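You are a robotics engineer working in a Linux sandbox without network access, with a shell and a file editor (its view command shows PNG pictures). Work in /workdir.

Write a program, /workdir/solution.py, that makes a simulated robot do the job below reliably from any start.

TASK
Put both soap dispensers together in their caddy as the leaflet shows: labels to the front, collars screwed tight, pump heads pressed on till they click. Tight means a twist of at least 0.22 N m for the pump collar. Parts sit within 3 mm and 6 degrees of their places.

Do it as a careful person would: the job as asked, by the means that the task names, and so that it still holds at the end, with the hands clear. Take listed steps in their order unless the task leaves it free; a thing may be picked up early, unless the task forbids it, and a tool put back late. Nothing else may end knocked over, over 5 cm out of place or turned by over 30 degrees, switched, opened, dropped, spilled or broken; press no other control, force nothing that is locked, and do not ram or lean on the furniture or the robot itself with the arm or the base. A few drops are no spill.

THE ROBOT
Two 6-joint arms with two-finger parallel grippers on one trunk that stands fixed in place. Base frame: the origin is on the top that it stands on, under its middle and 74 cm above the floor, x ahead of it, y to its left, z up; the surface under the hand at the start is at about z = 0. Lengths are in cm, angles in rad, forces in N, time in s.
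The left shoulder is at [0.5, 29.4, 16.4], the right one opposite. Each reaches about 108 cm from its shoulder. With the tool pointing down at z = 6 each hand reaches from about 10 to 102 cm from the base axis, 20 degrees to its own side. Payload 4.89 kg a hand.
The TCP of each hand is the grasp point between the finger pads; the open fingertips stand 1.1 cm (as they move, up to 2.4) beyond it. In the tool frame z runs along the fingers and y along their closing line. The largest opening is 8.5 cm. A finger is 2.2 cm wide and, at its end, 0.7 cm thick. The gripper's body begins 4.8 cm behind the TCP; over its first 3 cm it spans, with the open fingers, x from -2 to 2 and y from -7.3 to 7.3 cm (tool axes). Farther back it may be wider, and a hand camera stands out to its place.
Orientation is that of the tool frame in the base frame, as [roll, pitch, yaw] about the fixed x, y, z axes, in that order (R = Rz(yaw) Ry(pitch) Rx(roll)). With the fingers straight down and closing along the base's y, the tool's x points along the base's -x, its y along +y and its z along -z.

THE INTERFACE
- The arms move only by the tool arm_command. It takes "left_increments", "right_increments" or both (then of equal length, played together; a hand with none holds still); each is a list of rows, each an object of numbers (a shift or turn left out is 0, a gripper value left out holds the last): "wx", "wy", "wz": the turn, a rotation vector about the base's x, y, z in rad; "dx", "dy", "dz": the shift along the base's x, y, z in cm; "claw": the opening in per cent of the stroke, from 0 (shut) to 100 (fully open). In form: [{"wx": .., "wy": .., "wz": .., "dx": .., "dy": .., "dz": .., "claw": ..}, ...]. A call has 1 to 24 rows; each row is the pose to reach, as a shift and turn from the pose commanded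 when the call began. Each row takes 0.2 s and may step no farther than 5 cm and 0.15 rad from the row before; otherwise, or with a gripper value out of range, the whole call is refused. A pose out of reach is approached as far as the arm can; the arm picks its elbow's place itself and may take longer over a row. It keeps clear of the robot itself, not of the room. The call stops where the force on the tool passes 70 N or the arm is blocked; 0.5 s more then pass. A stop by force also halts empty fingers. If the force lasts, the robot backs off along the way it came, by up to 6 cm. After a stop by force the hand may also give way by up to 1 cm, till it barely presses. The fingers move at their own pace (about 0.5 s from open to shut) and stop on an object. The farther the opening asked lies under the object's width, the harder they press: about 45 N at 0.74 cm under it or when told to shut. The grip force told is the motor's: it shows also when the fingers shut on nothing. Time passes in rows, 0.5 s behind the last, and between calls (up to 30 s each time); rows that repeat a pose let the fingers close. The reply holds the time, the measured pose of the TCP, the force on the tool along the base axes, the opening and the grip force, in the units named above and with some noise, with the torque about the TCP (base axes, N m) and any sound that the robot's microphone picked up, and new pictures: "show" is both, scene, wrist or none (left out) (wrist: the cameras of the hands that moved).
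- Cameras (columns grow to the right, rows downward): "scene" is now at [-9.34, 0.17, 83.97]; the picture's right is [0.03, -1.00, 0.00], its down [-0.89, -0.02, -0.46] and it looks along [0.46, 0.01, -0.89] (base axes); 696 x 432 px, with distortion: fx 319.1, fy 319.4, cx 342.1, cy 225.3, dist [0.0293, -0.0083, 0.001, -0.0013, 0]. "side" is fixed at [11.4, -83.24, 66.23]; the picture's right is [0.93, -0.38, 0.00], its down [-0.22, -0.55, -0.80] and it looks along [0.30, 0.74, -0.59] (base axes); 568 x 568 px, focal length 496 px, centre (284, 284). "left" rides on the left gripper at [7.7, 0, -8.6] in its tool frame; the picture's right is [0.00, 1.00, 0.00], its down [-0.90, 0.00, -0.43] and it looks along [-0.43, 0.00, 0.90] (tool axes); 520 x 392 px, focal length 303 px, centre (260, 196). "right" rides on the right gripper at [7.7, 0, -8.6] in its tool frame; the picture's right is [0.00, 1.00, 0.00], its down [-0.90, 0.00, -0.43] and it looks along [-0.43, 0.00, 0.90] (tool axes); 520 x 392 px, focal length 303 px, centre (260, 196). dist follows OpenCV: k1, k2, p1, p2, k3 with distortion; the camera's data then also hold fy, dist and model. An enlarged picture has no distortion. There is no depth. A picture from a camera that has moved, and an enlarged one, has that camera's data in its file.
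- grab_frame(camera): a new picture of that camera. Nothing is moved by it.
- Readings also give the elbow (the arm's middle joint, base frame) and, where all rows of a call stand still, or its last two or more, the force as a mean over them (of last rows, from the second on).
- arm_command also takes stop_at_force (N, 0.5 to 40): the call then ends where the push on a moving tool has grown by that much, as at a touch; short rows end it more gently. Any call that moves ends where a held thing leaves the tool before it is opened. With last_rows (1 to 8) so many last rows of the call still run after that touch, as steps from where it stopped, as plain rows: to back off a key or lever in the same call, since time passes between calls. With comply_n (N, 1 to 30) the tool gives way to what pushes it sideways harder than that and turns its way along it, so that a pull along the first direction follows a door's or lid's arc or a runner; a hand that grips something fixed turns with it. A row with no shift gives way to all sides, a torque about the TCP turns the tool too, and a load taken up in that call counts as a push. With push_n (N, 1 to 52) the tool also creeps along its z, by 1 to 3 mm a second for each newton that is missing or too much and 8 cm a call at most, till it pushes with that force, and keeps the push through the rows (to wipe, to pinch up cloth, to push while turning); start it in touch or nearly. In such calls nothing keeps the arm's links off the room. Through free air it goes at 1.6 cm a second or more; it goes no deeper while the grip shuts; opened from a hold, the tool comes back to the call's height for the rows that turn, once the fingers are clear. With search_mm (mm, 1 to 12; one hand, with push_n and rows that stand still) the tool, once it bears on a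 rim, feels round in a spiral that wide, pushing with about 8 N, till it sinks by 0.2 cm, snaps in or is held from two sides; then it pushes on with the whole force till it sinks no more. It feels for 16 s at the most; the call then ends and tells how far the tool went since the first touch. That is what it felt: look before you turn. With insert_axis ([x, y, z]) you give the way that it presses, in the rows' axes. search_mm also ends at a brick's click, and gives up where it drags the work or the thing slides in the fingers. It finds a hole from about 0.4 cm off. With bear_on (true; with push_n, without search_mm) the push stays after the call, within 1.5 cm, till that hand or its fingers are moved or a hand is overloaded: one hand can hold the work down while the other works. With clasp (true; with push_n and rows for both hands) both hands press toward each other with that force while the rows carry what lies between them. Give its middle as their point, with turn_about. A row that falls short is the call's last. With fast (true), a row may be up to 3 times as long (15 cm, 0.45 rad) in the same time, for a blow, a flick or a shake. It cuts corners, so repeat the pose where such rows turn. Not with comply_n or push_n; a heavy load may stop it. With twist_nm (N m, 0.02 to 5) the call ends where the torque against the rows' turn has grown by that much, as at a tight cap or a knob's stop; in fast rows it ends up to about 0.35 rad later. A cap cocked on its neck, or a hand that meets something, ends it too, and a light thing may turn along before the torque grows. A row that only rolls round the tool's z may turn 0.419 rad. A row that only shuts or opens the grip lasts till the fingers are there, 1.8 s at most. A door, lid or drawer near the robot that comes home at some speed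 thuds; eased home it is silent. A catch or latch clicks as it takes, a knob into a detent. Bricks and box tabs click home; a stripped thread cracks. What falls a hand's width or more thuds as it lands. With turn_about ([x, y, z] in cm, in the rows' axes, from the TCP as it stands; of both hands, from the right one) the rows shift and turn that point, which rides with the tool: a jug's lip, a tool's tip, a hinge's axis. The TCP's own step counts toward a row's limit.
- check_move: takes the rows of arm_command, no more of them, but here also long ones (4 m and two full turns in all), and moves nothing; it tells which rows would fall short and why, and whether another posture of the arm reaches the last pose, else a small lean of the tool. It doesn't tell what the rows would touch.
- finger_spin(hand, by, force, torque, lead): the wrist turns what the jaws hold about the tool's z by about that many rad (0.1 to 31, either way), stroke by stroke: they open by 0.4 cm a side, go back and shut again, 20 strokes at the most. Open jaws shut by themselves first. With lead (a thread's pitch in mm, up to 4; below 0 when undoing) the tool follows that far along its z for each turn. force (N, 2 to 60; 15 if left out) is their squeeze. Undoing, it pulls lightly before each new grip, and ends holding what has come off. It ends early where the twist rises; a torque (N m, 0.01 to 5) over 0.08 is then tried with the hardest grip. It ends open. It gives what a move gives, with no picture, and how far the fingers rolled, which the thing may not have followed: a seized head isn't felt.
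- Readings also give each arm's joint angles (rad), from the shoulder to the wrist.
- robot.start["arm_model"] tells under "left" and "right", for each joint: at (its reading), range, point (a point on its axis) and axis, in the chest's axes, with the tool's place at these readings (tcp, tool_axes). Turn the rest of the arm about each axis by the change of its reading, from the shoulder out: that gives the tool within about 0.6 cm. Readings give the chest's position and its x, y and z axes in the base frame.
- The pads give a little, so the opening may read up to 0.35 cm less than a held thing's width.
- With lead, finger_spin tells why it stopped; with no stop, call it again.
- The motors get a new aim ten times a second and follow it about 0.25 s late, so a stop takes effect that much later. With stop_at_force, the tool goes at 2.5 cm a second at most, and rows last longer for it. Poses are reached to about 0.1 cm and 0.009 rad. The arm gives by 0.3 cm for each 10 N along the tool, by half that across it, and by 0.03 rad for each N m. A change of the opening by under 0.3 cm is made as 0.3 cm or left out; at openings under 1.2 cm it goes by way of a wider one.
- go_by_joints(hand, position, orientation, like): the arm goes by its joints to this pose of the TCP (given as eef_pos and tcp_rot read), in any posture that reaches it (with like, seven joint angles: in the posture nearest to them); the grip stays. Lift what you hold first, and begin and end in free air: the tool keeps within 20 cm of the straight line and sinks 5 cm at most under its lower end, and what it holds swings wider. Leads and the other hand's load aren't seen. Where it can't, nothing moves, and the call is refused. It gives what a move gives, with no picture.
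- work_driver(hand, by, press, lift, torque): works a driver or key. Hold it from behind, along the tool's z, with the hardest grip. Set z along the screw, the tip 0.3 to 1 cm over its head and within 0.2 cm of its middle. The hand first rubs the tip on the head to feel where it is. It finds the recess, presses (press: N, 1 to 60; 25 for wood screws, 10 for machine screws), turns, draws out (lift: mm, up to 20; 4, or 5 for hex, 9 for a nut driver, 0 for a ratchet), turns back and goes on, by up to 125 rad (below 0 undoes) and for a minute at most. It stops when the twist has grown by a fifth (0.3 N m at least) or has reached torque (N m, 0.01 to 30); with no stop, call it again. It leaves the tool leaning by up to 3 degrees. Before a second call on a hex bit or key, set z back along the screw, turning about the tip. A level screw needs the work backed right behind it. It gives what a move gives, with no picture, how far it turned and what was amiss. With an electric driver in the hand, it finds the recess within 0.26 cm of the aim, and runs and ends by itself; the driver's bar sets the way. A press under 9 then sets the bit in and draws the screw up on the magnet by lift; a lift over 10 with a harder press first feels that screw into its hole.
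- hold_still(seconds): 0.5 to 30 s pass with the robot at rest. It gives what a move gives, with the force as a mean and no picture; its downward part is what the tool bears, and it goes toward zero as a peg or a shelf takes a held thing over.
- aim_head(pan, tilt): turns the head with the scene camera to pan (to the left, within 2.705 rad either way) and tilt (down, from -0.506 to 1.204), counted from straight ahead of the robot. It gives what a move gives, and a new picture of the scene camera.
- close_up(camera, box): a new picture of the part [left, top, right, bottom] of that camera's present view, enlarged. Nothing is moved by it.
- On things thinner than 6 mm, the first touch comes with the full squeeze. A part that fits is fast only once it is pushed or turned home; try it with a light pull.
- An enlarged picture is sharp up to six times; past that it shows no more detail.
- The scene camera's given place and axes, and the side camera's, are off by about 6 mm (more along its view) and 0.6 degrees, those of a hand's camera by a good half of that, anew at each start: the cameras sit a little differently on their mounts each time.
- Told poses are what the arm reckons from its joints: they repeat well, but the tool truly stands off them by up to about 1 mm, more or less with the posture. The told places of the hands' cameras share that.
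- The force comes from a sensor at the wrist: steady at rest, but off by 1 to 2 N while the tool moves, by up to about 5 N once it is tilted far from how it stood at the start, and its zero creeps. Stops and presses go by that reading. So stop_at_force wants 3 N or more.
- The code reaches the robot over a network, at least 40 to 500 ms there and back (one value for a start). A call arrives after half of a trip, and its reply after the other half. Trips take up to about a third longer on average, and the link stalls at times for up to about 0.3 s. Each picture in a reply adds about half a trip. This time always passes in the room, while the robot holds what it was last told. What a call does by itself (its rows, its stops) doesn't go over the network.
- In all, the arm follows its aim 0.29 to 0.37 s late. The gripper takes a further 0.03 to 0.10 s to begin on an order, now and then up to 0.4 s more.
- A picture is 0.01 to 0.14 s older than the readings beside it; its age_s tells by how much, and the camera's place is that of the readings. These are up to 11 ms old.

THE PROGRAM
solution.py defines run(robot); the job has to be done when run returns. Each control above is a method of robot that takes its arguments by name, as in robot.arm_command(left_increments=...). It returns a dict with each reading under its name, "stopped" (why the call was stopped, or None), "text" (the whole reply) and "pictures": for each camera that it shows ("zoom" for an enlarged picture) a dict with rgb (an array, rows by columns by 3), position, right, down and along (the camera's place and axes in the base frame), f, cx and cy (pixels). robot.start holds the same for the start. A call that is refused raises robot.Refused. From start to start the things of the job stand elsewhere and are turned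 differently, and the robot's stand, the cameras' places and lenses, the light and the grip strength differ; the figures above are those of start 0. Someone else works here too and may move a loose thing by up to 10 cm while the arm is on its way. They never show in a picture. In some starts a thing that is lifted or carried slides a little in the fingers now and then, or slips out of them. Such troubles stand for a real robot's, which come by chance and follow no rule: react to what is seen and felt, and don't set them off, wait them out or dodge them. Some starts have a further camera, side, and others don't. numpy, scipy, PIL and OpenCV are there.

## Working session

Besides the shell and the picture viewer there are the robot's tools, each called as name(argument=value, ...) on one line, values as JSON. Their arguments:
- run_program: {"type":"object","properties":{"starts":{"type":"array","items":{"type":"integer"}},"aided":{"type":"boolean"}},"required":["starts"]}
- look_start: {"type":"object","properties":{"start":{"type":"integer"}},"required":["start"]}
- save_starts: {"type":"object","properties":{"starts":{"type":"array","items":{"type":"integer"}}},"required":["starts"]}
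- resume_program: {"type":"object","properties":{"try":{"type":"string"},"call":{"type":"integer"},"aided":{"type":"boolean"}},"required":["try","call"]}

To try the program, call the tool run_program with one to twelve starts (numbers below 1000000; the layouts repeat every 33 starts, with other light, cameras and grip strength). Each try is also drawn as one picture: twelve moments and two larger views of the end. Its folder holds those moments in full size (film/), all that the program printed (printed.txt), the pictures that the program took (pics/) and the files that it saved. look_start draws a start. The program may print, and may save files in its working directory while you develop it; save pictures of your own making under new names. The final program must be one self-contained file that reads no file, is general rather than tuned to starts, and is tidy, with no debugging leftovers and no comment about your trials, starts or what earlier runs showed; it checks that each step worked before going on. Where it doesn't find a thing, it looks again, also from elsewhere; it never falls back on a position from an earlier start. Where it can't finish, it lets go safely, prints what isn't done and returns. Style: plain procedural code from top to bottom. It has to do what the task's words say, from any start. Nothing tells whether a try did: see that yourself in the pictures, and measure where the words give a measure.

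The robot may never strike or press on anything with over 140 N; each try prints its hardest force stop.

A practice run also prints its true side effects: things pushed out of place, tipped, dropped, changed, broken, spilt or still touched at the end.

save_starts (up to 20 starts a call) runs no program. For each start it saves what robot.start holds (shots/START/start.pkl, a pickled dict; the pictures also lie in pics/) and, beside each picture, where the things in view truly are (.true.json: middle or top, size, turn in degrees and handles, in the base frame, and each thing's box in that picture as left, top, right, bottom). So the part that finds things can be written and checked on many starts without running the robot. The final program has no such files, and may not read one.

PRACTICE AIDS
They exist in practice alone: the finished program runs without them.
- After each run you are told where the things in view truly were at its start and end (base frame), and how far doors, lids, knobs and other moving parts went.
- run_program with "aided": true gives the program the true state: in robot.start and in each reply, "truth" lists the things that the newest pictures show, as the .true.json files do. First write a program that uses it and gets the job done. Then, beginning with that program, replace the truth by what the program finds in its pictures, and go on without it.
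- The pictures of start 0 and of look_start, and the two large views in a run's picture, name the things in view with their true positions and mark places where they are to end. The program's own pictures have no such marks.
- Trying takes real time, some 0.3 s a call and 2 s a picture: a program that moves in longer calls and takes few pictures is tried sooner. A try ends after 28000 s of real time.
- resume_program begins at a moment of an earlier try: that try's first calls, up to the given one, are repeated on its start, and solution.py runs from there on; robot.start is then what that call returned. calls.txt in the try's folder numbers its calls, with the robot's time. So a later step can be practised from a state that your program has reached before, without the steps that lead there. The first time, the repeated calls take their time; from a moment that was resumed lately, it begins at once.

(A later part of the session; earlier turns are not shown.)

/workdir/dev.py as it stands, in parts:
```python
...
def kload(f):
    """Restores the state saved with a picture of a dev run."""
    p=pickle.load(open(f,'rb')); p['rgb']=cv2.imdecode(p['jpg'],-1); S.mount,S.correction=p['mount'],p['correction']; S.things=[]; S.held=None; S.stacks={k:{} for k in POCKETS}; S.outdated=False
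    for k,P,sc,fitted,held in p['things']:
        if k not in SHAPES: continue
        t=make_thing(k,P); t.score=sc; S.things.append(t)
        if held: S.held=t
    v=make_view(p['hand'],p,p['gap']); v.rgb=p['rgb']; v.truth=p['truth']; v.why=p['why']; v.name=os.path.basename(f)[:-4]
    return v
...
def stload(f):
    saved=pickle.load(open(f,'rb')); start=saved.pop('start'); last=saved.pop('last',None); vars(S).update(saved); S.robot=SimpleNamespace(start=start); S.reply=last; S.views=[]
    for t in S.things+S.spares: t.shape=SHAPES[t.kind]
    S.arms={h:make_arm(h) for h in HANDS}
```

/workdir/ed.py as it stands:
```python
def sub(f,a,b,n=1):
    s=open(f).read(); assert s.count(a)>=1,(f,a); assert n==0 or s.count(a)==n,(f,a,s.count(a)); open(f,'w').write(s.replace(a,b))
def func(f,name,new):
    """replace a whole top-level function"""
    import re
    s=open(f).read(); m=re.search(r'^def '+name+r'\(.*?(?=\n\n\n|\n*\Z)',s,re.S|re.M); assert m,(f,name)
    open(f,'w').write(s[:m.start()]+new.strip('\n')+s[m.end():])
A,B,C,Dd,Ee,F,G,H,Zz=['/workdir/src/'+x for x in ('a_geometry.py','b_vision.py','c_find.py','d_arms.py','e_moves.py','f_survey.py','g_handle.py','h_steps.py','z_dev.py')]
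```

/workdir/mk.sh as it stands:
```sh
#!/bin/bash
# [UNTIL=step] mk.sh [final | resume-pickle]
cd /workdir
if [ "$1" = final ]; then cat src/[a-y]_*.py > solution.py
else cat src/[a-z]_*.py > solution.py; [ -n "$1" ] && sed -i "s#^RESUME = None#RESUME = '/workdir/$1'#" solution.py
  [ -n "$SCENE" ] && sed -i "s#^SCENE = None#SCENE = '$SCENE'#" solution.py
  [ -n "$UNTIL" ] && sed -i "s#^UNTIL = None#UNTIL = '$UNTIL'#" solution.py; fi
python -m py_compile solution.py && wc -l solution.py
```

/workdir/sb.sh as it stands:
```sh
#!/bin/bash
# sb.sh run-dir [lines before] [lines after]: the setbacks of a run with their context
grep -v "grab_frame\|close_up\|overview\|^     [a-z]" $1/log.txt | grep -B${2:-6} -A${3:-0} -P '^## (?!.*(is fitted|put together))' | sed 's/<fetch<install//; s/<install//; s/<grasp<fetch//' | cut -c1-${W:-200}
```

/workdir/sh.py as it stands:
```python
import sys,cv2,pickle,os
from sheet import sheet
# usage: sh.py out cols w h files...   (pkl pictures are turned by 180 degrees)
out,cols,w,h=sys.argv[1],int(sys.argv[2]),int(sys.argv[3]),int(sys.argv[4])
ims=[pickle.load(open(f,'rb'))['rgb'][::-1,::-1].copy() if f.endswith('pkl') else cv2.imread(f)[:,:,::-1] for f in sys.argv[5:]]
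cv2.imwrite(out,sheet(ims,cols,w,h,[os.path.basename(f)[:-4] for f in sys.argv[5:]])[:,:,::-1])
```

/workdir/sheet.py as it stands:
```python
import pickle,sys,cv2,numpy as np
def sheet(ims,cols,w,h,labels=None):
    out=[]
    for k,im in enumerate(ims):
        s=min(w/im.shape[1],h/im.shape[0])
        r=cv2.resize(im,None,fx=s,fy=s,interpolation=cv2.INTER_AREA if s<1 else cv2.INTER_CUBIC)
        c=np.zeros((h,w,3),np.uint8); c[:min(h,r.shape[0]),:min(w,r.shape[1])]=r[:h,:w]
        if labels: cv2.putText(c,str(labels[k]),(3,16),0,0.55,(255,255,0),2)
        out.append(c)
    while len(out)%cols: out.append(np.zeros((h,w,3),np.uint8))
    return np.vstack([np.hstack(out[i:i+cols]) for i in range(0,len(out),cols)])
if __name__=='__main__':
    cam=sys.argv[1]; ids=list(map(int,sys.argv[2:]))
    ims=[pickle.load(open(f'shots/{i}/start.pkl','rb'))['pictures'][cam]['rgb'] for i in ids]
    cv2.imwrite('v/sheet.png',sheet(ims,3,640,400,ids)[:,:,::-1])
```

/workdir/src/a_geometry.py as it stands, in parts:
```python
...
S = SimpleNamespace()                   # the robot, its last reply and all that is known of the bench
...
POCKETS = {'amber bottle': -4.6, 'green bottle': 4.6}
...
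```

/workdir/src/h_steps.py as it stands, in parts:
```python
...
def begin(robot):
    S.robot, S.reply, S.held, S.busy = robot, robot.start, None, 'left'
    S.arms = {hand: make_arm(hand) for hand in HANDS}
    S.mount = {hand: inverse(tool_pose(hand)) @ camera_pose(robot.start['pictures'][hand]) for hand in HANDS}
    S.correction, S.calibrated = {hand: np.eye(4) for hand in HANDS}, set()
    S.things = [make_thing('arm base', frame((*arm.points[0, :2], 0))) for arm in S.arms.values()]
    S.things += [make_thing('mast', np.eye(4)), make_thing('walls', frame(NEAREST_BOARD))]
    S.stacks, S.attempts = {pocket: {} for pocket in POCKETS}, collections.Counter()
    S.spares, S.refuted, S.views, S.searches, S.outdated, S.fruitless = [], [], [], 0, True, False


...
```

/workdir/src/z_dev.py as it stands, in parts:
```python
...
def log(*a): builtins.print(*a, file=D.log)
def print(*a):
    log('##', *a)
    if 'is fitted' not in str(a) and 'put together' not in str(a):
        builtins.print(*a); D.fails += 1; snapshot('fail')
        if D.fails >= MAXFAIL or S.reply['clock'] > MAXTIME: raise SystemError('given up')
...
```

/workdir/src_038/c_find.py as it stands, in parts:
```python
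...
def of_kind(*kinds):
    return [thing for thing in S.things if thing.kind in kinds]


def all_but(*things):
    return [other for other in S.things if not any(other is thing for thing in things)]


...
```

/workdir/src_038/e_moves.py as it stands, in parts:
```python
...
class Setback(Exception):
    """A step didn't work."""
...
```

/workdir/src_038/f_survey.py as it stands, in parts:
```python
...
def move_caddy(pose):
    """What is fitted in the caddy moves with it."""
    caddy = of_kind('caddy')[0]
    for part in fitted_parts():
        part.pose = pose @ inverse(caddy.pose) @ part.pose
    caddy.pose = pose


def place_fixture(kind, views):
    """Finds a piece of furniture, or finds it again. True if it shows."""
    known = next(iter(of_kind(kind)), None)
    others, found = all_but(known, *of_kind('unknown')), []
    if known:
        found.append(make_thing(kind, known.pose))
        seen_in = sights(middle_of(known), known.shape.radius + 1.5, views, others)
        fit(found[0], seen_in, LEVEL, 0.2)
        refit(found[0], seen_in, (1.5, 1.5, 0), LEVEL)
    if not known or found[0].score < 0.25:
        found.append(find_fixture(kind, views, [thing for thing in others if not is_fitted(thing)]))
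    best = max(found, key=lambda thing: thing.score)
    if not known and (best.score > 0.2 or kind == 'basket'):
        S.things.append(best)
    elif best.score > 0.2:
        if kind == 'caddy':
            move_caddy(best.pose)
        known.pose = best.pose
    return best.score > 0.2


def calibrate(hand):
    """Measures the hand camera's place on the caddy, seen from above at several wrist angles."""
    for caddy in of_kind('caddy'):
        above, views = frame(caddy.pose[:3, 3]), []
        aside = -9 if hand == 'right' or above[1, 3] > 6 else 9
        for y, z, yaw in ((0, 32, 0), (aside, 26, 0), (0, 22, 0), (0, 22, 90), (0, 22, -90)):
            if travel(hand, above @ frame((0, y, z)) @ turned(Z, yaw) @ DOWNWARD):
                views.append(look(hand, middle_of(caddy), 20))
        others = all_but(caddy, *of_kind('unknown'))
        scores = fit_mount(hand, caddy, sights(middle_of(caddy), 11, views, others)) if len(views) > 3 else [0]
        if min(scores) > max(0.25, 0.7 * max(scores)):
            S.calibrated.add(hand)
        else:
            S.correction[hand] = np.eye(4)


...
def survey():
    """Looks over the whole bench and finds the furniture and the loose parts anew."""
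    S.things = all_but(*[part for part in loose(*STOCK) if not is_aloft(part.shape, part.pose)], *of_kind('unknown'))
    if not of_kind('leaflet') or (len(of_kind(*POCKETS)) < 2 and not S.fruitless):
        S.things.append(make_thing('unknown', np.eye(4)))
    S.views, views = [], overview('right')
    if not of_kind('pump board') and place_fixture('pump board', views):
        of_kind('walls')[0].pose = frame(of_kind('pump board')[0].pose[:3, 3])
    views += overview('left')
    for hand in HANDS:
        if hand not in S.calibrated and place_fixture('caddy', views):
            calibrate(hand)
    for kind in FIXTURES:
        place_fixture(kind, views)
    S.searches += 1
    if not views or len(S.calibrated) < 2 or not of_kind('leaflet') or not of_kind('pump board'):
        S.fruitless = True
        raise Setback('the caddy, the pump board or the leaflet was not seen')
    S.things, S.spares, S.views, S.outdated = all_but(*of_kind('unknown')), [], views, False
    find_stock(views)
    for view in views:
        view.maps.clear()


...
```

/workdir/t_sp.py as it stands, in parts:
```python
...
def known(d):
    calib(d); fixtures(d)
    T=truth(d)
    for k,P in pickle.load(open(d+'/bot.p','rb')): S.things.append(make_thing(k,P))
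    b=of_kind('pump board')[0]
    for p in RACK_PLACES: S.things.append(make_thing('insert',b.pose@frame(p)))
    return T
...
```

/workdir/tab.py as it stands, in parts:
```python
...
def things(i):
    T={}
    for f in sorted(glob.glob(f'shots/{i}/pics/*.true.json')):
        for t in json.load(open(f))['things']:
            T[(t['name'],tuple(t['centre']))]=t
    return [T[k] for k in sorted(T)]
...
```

```bash
cd /workdir; cat ev.sh; for r in runs/039_*; do echo "== $r $(grep -c 'set_down<' $r/log.txt) setdown, $(grep -c search_mm $r/log.txt) search, $(grep -c '    cpu' $r/log.txt) surveys, $(grep -c CHECK $r/log.txt) checks; heard: $(grep -o 'heard: [a-z ,]*' $r/log.txt | sort | uniq -c | tr '\n' ';')"; grep '=====' $r/log.txt | awk '{printf "%s ", $(NF-4)}'; echo; done; sed -n '/call 225/,/call 307/p' runs/039_start503/log.txt | grep -v overview | cut -c1-200 | head -70
```

```text
#!/bin/bash
# ev.sh runs/X [regex of kinds]: compact events
k=${2:-.}
grep -v "^[0-9]* [0-9]*s \|close_up\|grab_frame\|cpu \|mount" $1/log.txt | grep "^##\|=====\|DROP\|$k" | cut -c1-${3:-170}
grep "STOP\|CHECK\|REFUSED" $1/log.txt | grep -v "touch" | cut -c1-220 | head -${4:-5}
== runs/039_start491 0 setdown, 2 search, 2 surveys, 1 checks; heard:       2 heard: snap;
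0 65 95 133 165 247 275 302 341 375 396 417 442 466 468 
== runs/039_start492 0 setdown, 0 search, 1 surveys, 0 checks; heard:       2 heard: snap;
0 65 112 150 170 190 216 244 270 301 323 344 385 408 410 
== runs/039_start493 0 setdown, 0 search, 1 surveys, 0 checks; heard:       2 heard: snap;
0 65 95 123 143 164 193 220 251 282 303 324 347 371 373 
== runs/039_start494 6 setdown, 2 search, 1 surveys, 0 checks; heard:       2 heard: snap;
0 65 109 161 181 209 237 265 296 328 350 372 396 419 421 
== runs/039_start495 0 setdown, 1 search, 1 surveys, 2 checks; heard:       2 heard: snap;
0 65 94 133 153 174 202 229 267 302 324 352 378 401 403 
== runs/039_start496 6 setdown, 1 search, 2 surveys, 0 checks; heard:       2 heard: snap;      1 heard: thud;
0 65 95 124 144 262 288 314 345 374 397 418 441 465 467 
== runs/039_start497 0 setdown, 0 search, 1 surveys, 0 checks; heard:       2 heard: snap;
0 65 99 132 156 177 204 232 258 289 310 332 355 378 380 
== runs/039_start498 0 setdown, 1 search, 1 surveys, 0 checks; heard:       2 heard: snap;
0 65 110 142 163 187 213 239 270 304 328 351 374 399 401 
== runs/039_start499 0 setdown, 0 search, 2 surveys, 3 checks; heard:       2 heard: snap;
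0 65 110 142 228 256 285 312 350 384 405 426 451 474 476 
== runs/039_start501 0 setdown, 0 search, 2 surveys, 0 checks; heard:       2 heard: snap;
0 65 97 130 172 257 285 312 343 375 397 419 442 467 469 
== runs/039_start502 5 setdown, 2 search, 1 surveys, 1 checks; heard:       2 heard: snap;
0 65 123 164 184 211 237 265 297 328 349 371 396 420 422 
== runs/039_start503 11 setdown, 1 search, 3 surveys, 4 checks; heard: 
0 65 142 181 204 225 307 333 364 
===== install [('insert', 'amber bottle')] call 225 cpu 151 real 951
     pump board 0.20 at[ 36.08 -15.08   0.  ] tilt0.0 yaw-180
     caddy 0.25 at[35.62  9.23  0.  ] tilt0.0 yaw-162 err[ 0.02 -0.07  0.  ] truetilt0 dyaw-0
     bottle board 0.75 at[33.65 32.34 -0.  ] tilt0.0 yaw177 err[ 0.05 -0.06 -0.2 ] truetilt0 dyaw-0
     leaflet 0.34 at[57.15 10.02  0.  ] tilt0.0 yaw-180
     basket 0.20 at[ 36.79 -45.2   -0.  ] tilt0.0 yaw178 err[-0.21  0.3  -0.05] truetilt0 dyaw-2
     green bottle 0.43 at[37.13  4.86  0.8 ] tilt0.0 yaw-162 err[ 0.03 -0.14 -0.05] truetilt0 dyaw-0
     amber bottle 0.48 at[34.31 13.58  0.8 ] tilt0.0 yaw-162 err[ 0.11 -0.02 -0.05] truetilt0 dyaw-0
     seal 0.61 at[34.33 13.54 11.5 ] tilt0.0 yaw-162 err[ 0.03 -0.06  0.  ] truetilt0 dyaw92
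     seal 0.63 at[37.14  4.85 11.5 ] tilt0.0 yaw-162 err[ 0.04 -0.05  0.  ] truetilt0 dyaw134
     head 0.33 at[ 36.05 -10.46   1.  ] tilt0.0 yaw180 err[0.12 0.04 0.  ] truetilt0 dyaw-0
     collar 0.50 at[28.01 -6.94  1.  ] tilt0.0 yaw-2 err[0.01 0.06 0.  ] truetilt0 dyaw178
     collar 0.40 at[ 28.   -22.94   1.  ] tilt0.0 yaw10 err[-0.    0.06  0.  ] truetilt0 dyaw-170
     head 0.24 at[ 36.03 -19.48   1.  ] tilt0.0 yaw179 err[0.1  0.03 0.  ] truetilt0 dyaw-1
     sleeve 0.24 at[ 50.81 -14.34   0.  ] tilt0.0 yaw0 err[ 0.11 -0.04  0.  ] truetilt0 dyaw-109
     sleeve 0.22 at[39.55 -9.03  1.  ] tilt0.0 yaw1 err[ 0.05 -0.03  0.  ] truetilt0 dyaw-88
     insert 0.13 at[ 43.57 -10.57   1.4 ] tilt0.0 yaw-180 err[ 0.07 -0.07  0.  ] truetilt0 dyaw0
     insert 0.13 at[ 43.58 -19.57   1.4 ] tilt0.0 yaw-180 err[ 0.08 -0.07  0.  ] truetilt0 dyaw0
    spare sleeve 0.17 at[25.12 -8.05  0.24] tilt86.4 yaw-5 err[-13.79   0.91  -1.33] truetilt0 dyaw-94
    cpu 311 corr {'left': array([-0.34, -0.23,  0.55,  0.22,  0.42, -0.11]), 'right': array([ 0.01, -0.02,  0.7 , -0.11,  0.07, -0.07])}
282 466s L travel<hover_over<grasp<fetch n9  p[ 43.59 -10.61  20.4 ] tilt0 yaw-15 gap2.16 g0 F[ 0.2  0.2 -0.6]  
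    plan 4 left cost-0.7 gap2.2 directTrue nearFalse p[ 43.57 -10.57  14.41] z[ 0.  0. -1.] y[0.26 0.97 0.  ]
284 468s L travel<reach_one<inspect<grasp n4  p[38.45 -5.54 29.5 ] tilt14 yaw-1 gap8.53 g0 F[0.9 0.  0.1]  
285 L close_up look<inspect<grasp<fetch
287 473s L travel<reach_one<inspect<grasp n15  p[52.98 -7.28 28.33] tilt35 yaw101 gap8.53 g0 F[ 0.3 -0.4  1. ]  
288 L close_up look<inspect<grasp<fetch
    recognise insert 0.33 at[ 43.51 -10.58   1.4 ] tilt0.0 yaw173 err[ 0.01 -0.08  0.  ] truetilt0 dyaw-7
290 477s L travel<hover_over<grasp<fetch n8  p[ 43.53 -10.56  20.46] tilt0 yaw68 gap2.21 g0 F[-0.1  0.1 -0.1]  
    plan 4 left cost-0.7 gap2.2 directTrue nearFalse p[ 43.51 -10.58  14.41] z[ 0.  0. -1.] y[-0.93  0.37 -0.  ]
291 480s L feel<grasp<fetch<install n13 {'stop_at_force': 8} p[ 43.51 -10.57  14.4 ] tilt0 yaw68 gap2.21 g0 F[-0.5  0.  -0.3]  
292 482s L set_gap<take_hold<grasp<fetch n1  p[ 43.51 -10.57  14.37] tilt0 yaw68 gap0.76 g30 F[-0.5  0.1 -0.3]  
293 484s L glide<rise<lift<fetch n6  p[ 43.48 -10.51  27.4 ] tilt0 yaw68 gap0.76 g30 F[ 0.1 -0.3 -0.5]  
294 485s L glide<lift<fetch<install n2  p[ 43.48 -10.52  31.34] tilt0 yaw68 gap0.76 g29 F[-0.2  0.1 -0.1]  
296 488s L travel<reach_one<put_on<install n9  p[36.28 13.04 32.3 ] tilt0 yaw77 gap0.76 g30 F[-0.1  0.3 -0.7]  
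297 L close_up look<check_grip<put_on<install
    grip [-0.06 -0.07 12.95] axis [-0. -0. -1.] insert 0.19 at[36.29 13.12 19.35] tilt0.4 yaw-177 err[0.03 0.   0.05] truetilt0 dyaw-7
298 L close_up look<sight_caddy<sight_seat<put_on
    caddy [-0.04 -0.01] caddy 0.58 at[35.58  9.22  0.  ] tilt0.0 yaw-162 err[-0.02 -0.08  0.  ] truetilt0 dyaw-0
299 L close_up look<sight_seat<put_on<install
    seat True [0.58, 0.63] caddy 0.25 at[35.58  9.22  0.  ] tilt0.0 yaw-162 err[-0.02 -0.08  0.  ] truetilt0 dyaw-0 seal 0.61 at[34.25 13.52 11.5 ] tilt0.0 yaw-162 err[-0.05 -0.08  0.  ] truetilt0 dya
300 490s L glide<put_on<install n2  p[34.2  13.51 27.92] tilt1 yaw77 gap0.76 g30 F[ 0.2 -0.4  0.2]  
301 491s L glide<put_on<install n1  p[34.15 13.47 26.03] tilt0 yaw78 gap0.76 g30 F[-0.3  0.1 -0.3]  
302 496s L feel<put_on<install n20 {'stop_at_force': 5} p[34.17 13.45 20.26] tilt0 yaw78 gap0.76 g30 F[0.3 0.1 0. ]  
303 500s L feel<put_on<install n18 {'stop_at_force': 5} p[34.21 13.45 15.23] tilt0 yaw78 gap0.76 g30 F[-0.8  0.2  3.4]  
304 L close_up look<sight_caddy<put_on<install
    caddy [-0.   -0.03] caddy 0.41 at[35.58  9.19  0.  ] tilt0.0 yaw-162 err[-0.02 -0.12  0.  ] truetilt0 dyaw-0
305 502s L set_gap<let_go<install n1  p[34.18 13.48 15.08] tilt0 yaw78 gap1.91 g0 F[0.1 0.3 0.1]  
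306 503s L glide<rise<install n3  p[34.16 13.47 21.14] tilt0 yaw78 gap1.91 g0 F[ 0.   0.1 -0.5]  
307 L close_up look<is_home<install
    home True [-0.1  -0.03 -0.  ] insert 0.52 at[34.14 13.48  2.3 ] tilt0.0 yaw-162 err[-0.06 -0.02  0.  ] truetilt0 dyaw8
## 503 s: the insert is fitted (amber bottle)
===== install [('insert', 'green bottle')] call 307 cpu 320 real 1325
```

```bash
cd /workdir; for k in "pump board" "caddy" "leaflet" "bottle board" "basket"; do echo -n "$k: "; for r in runs/03[0-9]_*; do grep -m1 "^     $k 0" $r/log.txt 2>/dev/null | sed "s/.*$k //" | cut -c1-4; done | sort -n | head -16 | tr '\n' ' '; echo; done; ls runs/039_start503/d | grep survey | head -9; python sh.py v/a.png 3 520 392 $(ls runs/039_start503/d/*survey* | head -9)
```

```text
pump board: 0.20 0.32 0.34 0.36 0.42 0.43 0.44 0.44 0.44 0.45 0.45 0.46 0.47 0.47 0.47 0.48 
caddy: 0.19 0.21 0.25 0.25 0.25 0.25 0.25 0.26 0.26 0.27 0.27 0.27 0.27 0.28 0.28 0.29 
leaflet: 0.32 0.34 0.35 0.36 0.37 0.38 0.38 0.39 0.39 0.40 0.40 0.40 0.40 0.40 0.40 0.41 
bottle board: 0.49 0.51 0.52 0.53 0.54 0.55 0.55 0.57 0.58 0.58 0.59 0.59 0.60 0.60 0.60 0.60 
basket: 0.08 0.12 0.20 0.22 0.22 0.22 0.23 0.23 0.24 0.24 0.24 0.24 0.24 0.25 0.25 0.26 
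0065_survey0.jpg
0065_survey1.jpg
0065_survey2.jpg
0065_survey3.jpg
0065_survey4.jpg
0065_survey5.jpg
0065_survey6.jpg
0065_survey7.jpg
0065_survey8.jpg
```

View /workdir/v/a.png

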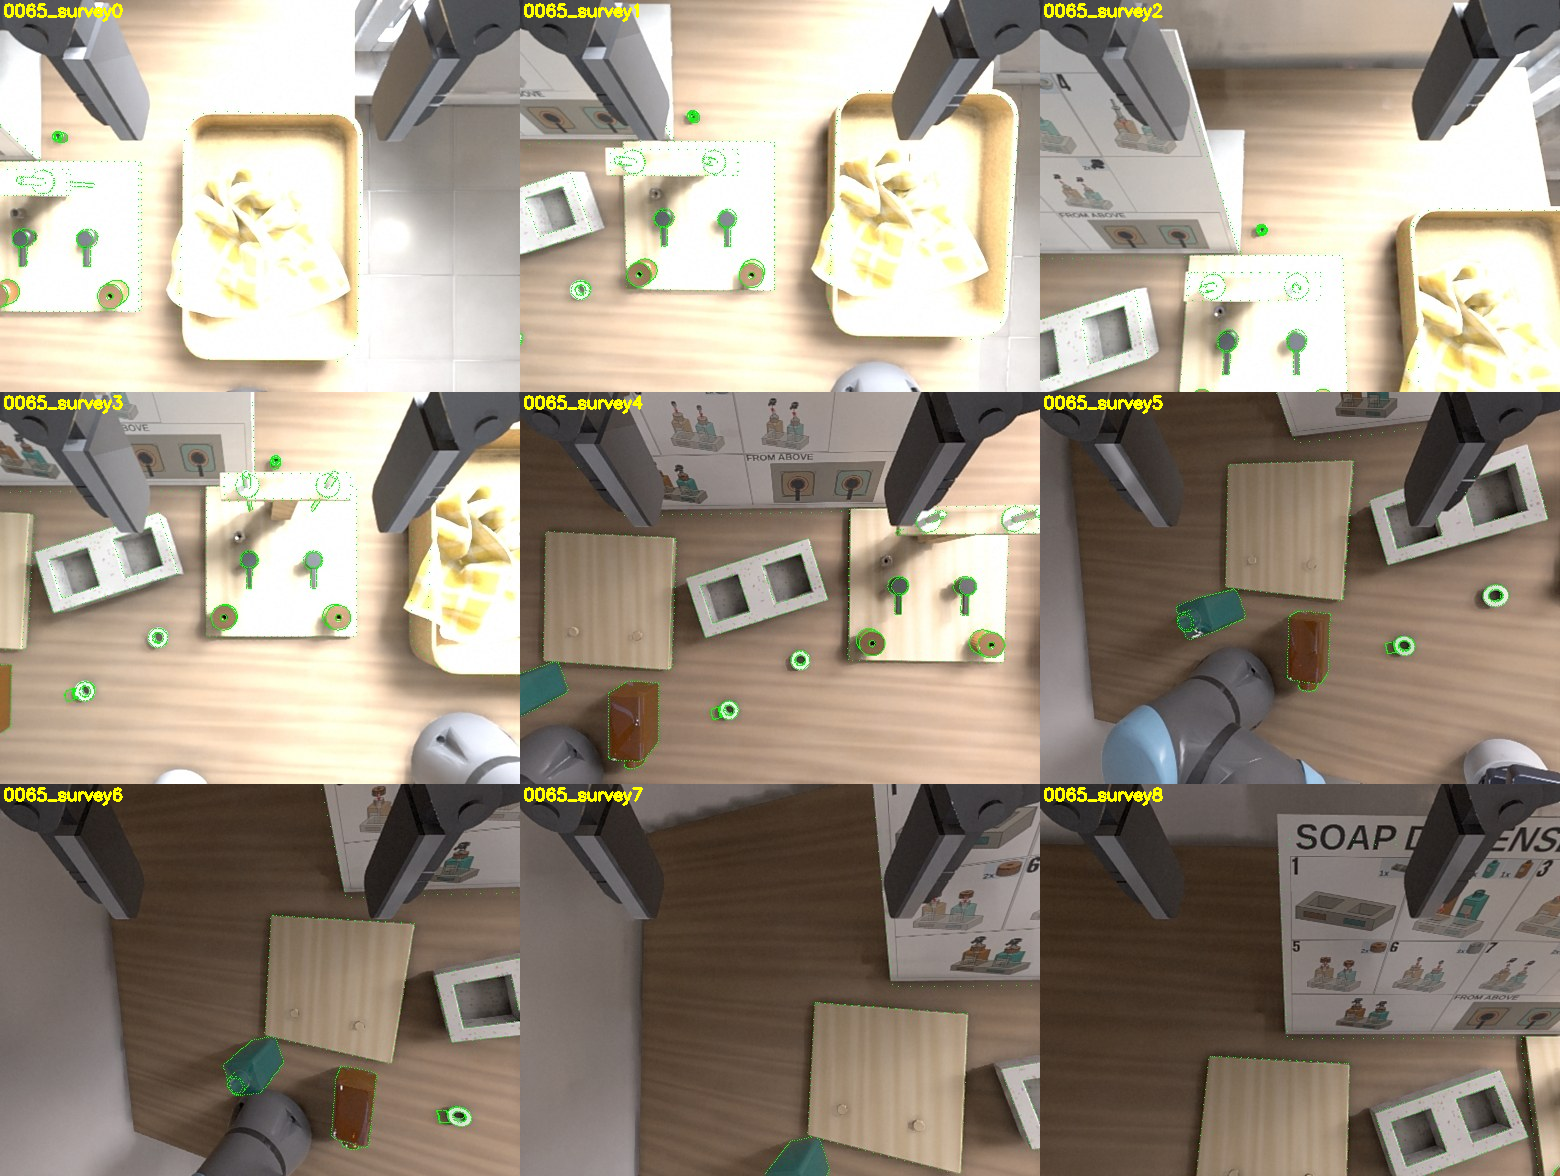

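```bash
cd /workdir; python - <<'E'
import glob,re,numpy as np
mount=[];cad=[];home={};rec={};seat=[]
for f in glob.glob('runs/03[0-9]_*/log.txt')+glob.glob('runs/02[6-9]_*/log.txt'):
    r=f.split('/')[1]; L=open(f).read().split('\n')
    for i,l in enumerate(L):
        m=re.match(r'    mount \w+ \[(.*)\]',l)
        if m:
            s=np.array(m.group(1).split(),float); mount.append((s.min(),round(s.min()/s.max(),2),r))
        m=re.match(r'    caddy \[.*?\] caddy (\S+)',l)
        if m and 'sight_seat' in L[i-1]: cad.append((float(m.group(1)),r))
        m=re.match(r'    home (\w+) \[.*?\] (\w+ bottle|\w+) (\S+)',l)
        if m: home.setdefault(m.group(2),[]).append((float(m.group(3)),m.group(1)[0],r[4:]))
        m=re.match(r'    recognise (\w+ bottle|\w+) (\S+).*err\[(.*?)\]',l)
        if m and np.linalg.norm(np.array(m.group(3).split(),float))<0.5: rec.setdefault(m.group(1),[]).append((float(m.group(2)),r[:3]+r[9:]))
print(len(mount),sorted(mount)[:8]); print(sorted(mount,key=lambda x:x[1])[:8]); print(len(cad),sorted(cad)[:24])
for k,v in home.items(): print('home',k,len(v),sorted(v)[:7])
for k,v in rec.items(): print('rec',k,len(v),sorted(v)[:9])
E
```

```text
214 [(np.float64(0.41), np.float64(0.73), '030_start330'), (np.float64(0.45), np.float64(0.76), '037_start442'), (np.float64(0.45), np.float64(0.87), '030_start330'), (np.float64(0.46), np.float64(0.84), '026_start256'), (np.float64(0.47), np.float64(0.81), '037_start432'), (np.float64(0.47), np.float64(0.82), '034_start363'), (np.float64(0.47), np.float64(0.87), '035_start394'), (np.float64(0.48), np.float64(0.77), '035_start381')]
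[(np.float64(0.41), np.float64(0.73), '030_start330'), (np.float64(0.45), np.float64(0.76), '037_start442'), (np.float64(0.48), np.float64(0.77), '035_start381'), (np.float64(0.5), np.float64(0.79), '039_start499'), (np.float64(0.48), np.float64(0.79), '034_start391'), (np.float64(0.5), np.float64(0.79), '028_start321'), (np.float64(0.49), np.float64(0.8), '035_start373'), (np.float64(0.51), np.float64(0.8), '035_start374')]
1198 [(0.0, '026_start240'), (0.0, '026_start240'), (0.0, '026_start240'), (0.1, '028_start297'), (0.11, '034_start379'), (0.13, '036_start402'), (0.14, '037_start431'), (0.24, '028_start314'), (0.27, '028_start314'), (0.27, '030_start339'), (0.27, '034_start391'), (0.27, '039_start491'), (0.28, '034_start391'), (0.28, '036_start405'), (0.28, '036_start411'), (0.28, '037_start437'), (0.29, '035_start373'), (0.3, '026_start256'), (0.3, '037_start437'), (0.31, '030_start358'), (0.31, '034_start363'), (0.31, '036_start424'), (0.31, '039_start492'), (0.31, '039_start495')]
home amber bottle 96 [(0.34, 'T', 'start358'), (0.34, 'T', 'start498'), (0.36, 'T', 'start234'), (0.36, 'T', 'start383'), (0.36, 'T', 'start411'), (0.37, 'T', 'start424'), (0.37, 'T', 'start432')]
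home green bottle 96 [(0.35, 'T', 'start494'), (0.36, 'T', 'start363'), (0.36, 'T', 'start374'), (0.37, 'T', 'start408'), (0.39, 'T', 'start238'), (0.39, 'T', 'start297'), (0.39, 'T', 'start328')]
home seal 186 [(0.51, 'T', 'start378'), (0.53, 'T', 'start371'), (0.54, 'T', 'start238'), (0.54, 'T', 'start436'), (0.55, 'T', 'start439'), (0.56, 'T', 'start377'), (0.57, 'T', 'start364')]
home insert 179 [(0.23, 'T', 'start254'), (0.23, 'T', 'start373'), (0.23, 'T', 'start402'), (0.24, 'T', 'start390'), (0.27, 'T', 'start371'), (0.29, 'T', 'start365'), (0.29, 'T', 'start402')]
home collar 172 [(0.38, 'T', 'start437'), (0.39, 'T', 'start254'), (0.41, 'T', 'start314'), (0.42, 'T', 'start433'), (0.45, 'T', 'start243'), (0.45, 'T', 'start342'), (0.45, 'T', 'start379')]
home sleeve 170 [(0.33, 'T', 'start363'), (0.34, 'T', 'start394'), (0.35, 'T', 'start323'), (0.36, 'T', 'start363'), (0.37, 'T', 'start346'), (0.37, 'T', 'start365'), (0.37, 'T', 'start367')]
home head 169 [(0.15, 'T', 'start437'), (0.18, 'T', 'start238'), (0.2, 'T', 'start249'), (0.2, 'T', 'start322'), (0.2, 'T', 'start439'), (0.22, 'T', 'start369'), (0.22, 'T', 'start437')]
rec amber bottle 301 [(0.19, '026240'), (0.21, '034372'), (0.28, '030335'), (0.31, '028327'), (0.31, '035393'), (0.32, '030335'), (0.32, '034379'), (0.33, '039497'), (0.34, '035393')]
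rec green bottle 278 [(0.3, '028322'), (0.32, '036421'), (0.34, '026246'), (0.35, '028328'), (0.38, '026246'), (0.38, '028322'), (0.39, '026246'), (0.39, '026256'), (0.39, '028322')]
rec seal 242 [(0.31, '034391'), (0.32, '036424'), (0.33, '034364'), (0.33, '037433'), (0.36, '030331'), (0.36, '034364'), (0.36, '036428'), (0.37, '030358'), (0.37, '036402')]
rec insert 212 [(0.18, '039503'), (0.22, '034363'), (0.22, '034363'), (0.28, '035386'), (0.28, '037432'), (0.29, '027279'), (0.3, '028328'), (0.3, '032337'), (0.3, '036414')]
rec collar 191 [(0.42, '035394'), (0.43, '026251'), (0.43, '039502'), (0.44, '032343'), (0.44, '037431'), (0.44, '039493'), (0.47, '034371'), (0.48, '035365'), (0.48, '039492')]
rec sleeve 192 [(0.15, '032333'), (0.17, '032333'), (0.18, '032333'), (0.34, '035383'), (0.35, '036424'), (0.36, '035369'), (0.37, '026250'), (0.37, '028297'), (0.37, '036424')]
rec head 263 [(0.0, '034374'), (0.1, '032343'), (0.11, '027283'), (0.12, '027276'), (0.12, '027282'), (0.2, '027276'), (0.21, '032340'), (0.22, '027285'), (0.24, '027285')]
```

```bash
cd /workdir; python - <<'E'
from ed import *
sub(F,'''def place_fixture(kind, views):''','''def lenience():
    """Glare may keep a match weak from every side, so each failed survey in a row lets a weaker one do."""
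    return 0.85 ** min(S.failed_surveys, 4)


def place_fixture(kind, views):''')
sub(F,'''    if not known and (best.score > 0.2 or kind == 'basket'):
        S.things.append(best)
    elif best.score > 0.2:
        if kind == 'caddy':
            move_caddy(best.pose)
        known.pose = best.pose
    return best.score > 0.2
''','''    shows = best.score > 0.2 * lenience()
    if not known and (shows or kind == 'basket'):
        S.things.append(best)
    elif shows:
        if kind == 'caddy':
            move_caddy(best.pose)
        known.pose = best.pose
    return shows
''')
sub(F,"if min(scores) > max(0.25, 0.7 * max(scores)):","if min(scores) > max(0.25, 0.7 * max(scores)) * lenience():")
sub(F,"""        S.fruitless = True
        raise Setback('the caddy, the pump""","""        S.fruitless, S.failed_surveys = True, S.failed_surveys + 1
        raise Setback('the caddy, the pump""")
sub(F,"""    S.things, S.spares, S.views, S.outdated = all_but(*of_kind('unknown')), [], views, False
""","""    S.things, S.spares, S.views, S.outdated, S.failed_surveys = all_but(*of_kind('unknown')), [], views, False, 0
""")
sub(H,"""    S.spares, S.refuted, S.views, S.searches, S.outdated, S.fruitless = [], [], [], 0, True, False
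""","""    S.spares, S.refuted, S.views = [], [], []
    S.searches, S.failed_surveys, S.outdated, S.fruitless = 0, 0, True, False
""")
sub(Zz,"    vars(S).update(saved); S.robot","    S.failed_surveys = 0; vars(S).update(saved); S.robot")
sub('dev.py',"S.stacks={k:{} for k in POCKETS}; S.outdated=False","S.stacks={k:{} for k in POCKETS}; S.outdated=False; S.failed_surveys=0")
E
./mk.sh; awk 'length>120' src/[a-h]*.py | head; W=170 ./sb.sh runs/039_start496 6 14 | head -60
```

```text
2074 solution.py
    plan 3 left cost1.1 gap4.2 directTrue nearTrue p[44.8  37.89  2.68] z[-0.67  0.05 -0.74] y[0.08 1.   0.  ]
157 309s L feel<grasp n14 {'stop_at_force': 8} p[44.78 37.92  2.7 ] tilt42 yaw-5 gap4.22 g0 F[-0.8  0.1 -0.1]  
158 311s L set_gap<take_hold n1  p[44.78 37.93  2.71] tilt42 yaw-5 gap2.70 g20 F[-0.3  0.  -0.1]  
159 312s L glide<rise<lift<fetch n1  p[44.77 37.91  3.65] tilt42 yaw-5 gap2.70 g21 F[-0.6  0.1 -1. ]  
160 314s L glide<lift n2  p[47.41 37.71  6.73] tilt42 yaw-5 gap2.70 g20 F[-0.9  0.  -1.2]  
162 317s L travel<reach_one<put_on n14  p[42.74 16.73 20.64] tilt15 yaw-31 gap2.20 g0 F[ 0.1  0.2 -0.9] STOP stopped in row 10 (left hand): the held thing left the tool h
## 317 s: the seal slipped out of the fingers
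    spare seal 0.15 at[26.39 -5.33 -0.06] tilt3.4 yaw-0 err[ -7.73 -20.05 -11.56] truetilt0 dyaw4
    cpu 119 corr {'left': array([-0.12, -0.03,  0.63,  0.31, -0.04, -0.23]), 'right': array([-0.01, -0.01, -0.02,  0.2 , -0.42,  0.16])}
219 420s L travel<hover_over n11  p[49.32 23.46  8.73] tilt0 yaw1 gap4.22 g0 F[ 0.2  0.1 -0.6]  
    plan 3 left cost-0.6 gap4.2 directTrue nearFalse p[49.34 23.4   2.65] z[ 0.  0. -1.] y[-0.02  1.    0.  ]
    recognise seal 0.50 at[49.47 23.4   0.8 ] tilt180.0 yaw174 err[ 0.17 -0.1   0.  ] truetilt180 dyaw140
222 429s L travel<hover_over n14  p[44.38 23.89  7.01] tilt45 yaw-6 gap3.53 g0 F[ 2.  -0.4 -0.2]  
    plan 1 left cost34.9 gap3.5 directFalse nearFalse p[48.62 23.48  2.74] z[ 0.7  -0.07 -0.71] y[ 0.1   0.99 -0.  ]
    recognise seal 0.45 at[49.47 23.4   0.8 ] tilt180.0 yaw-180 err[ 0.17 -0.1   0.  ] truetilt180 dyaw146
225 433s L travel<hover_over n2  p[44.45 23.38  6.9 ] tilt45 yaw1 gap3.53 g0 F[ 1.6  0.1 -0.8]  
    plan 1 left cost34.5 gap3.5 directFalse nearTrue p[48.62 23.4   2.75] z[ 0.71  0.   -0.71] y[-0.  1. -0.]
226 437s L feel<grasp n14 {'stop_at_force': 8} p[48.64 23.45  2.76] tilt45 yaw0 gap3.53 g0 F[ 0.8 -0.3 -0.9]  
227 440s L set_gap<take_hold n1  p[48.64 23.45  2.76] tilt45 yaw0 gap1.98 g20 F[ 1.3 -0.5 -0.7]  
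228 441s L glide<rise<lift<fetch n1  p[48.6  23.38  3.74] tilt45 yaw0 gap1.98 g21 F[ 1.8 -0.3 -0.8]  
229 442s L glide<lift n2  p[45.77 23.43  6.54] tilt45 yaw0 gap1.98 g21 F[ 1.5  0.  -0.8]  
```

```bash
cd /workdir; cp -r src src_041
```

```text
(no output)
```

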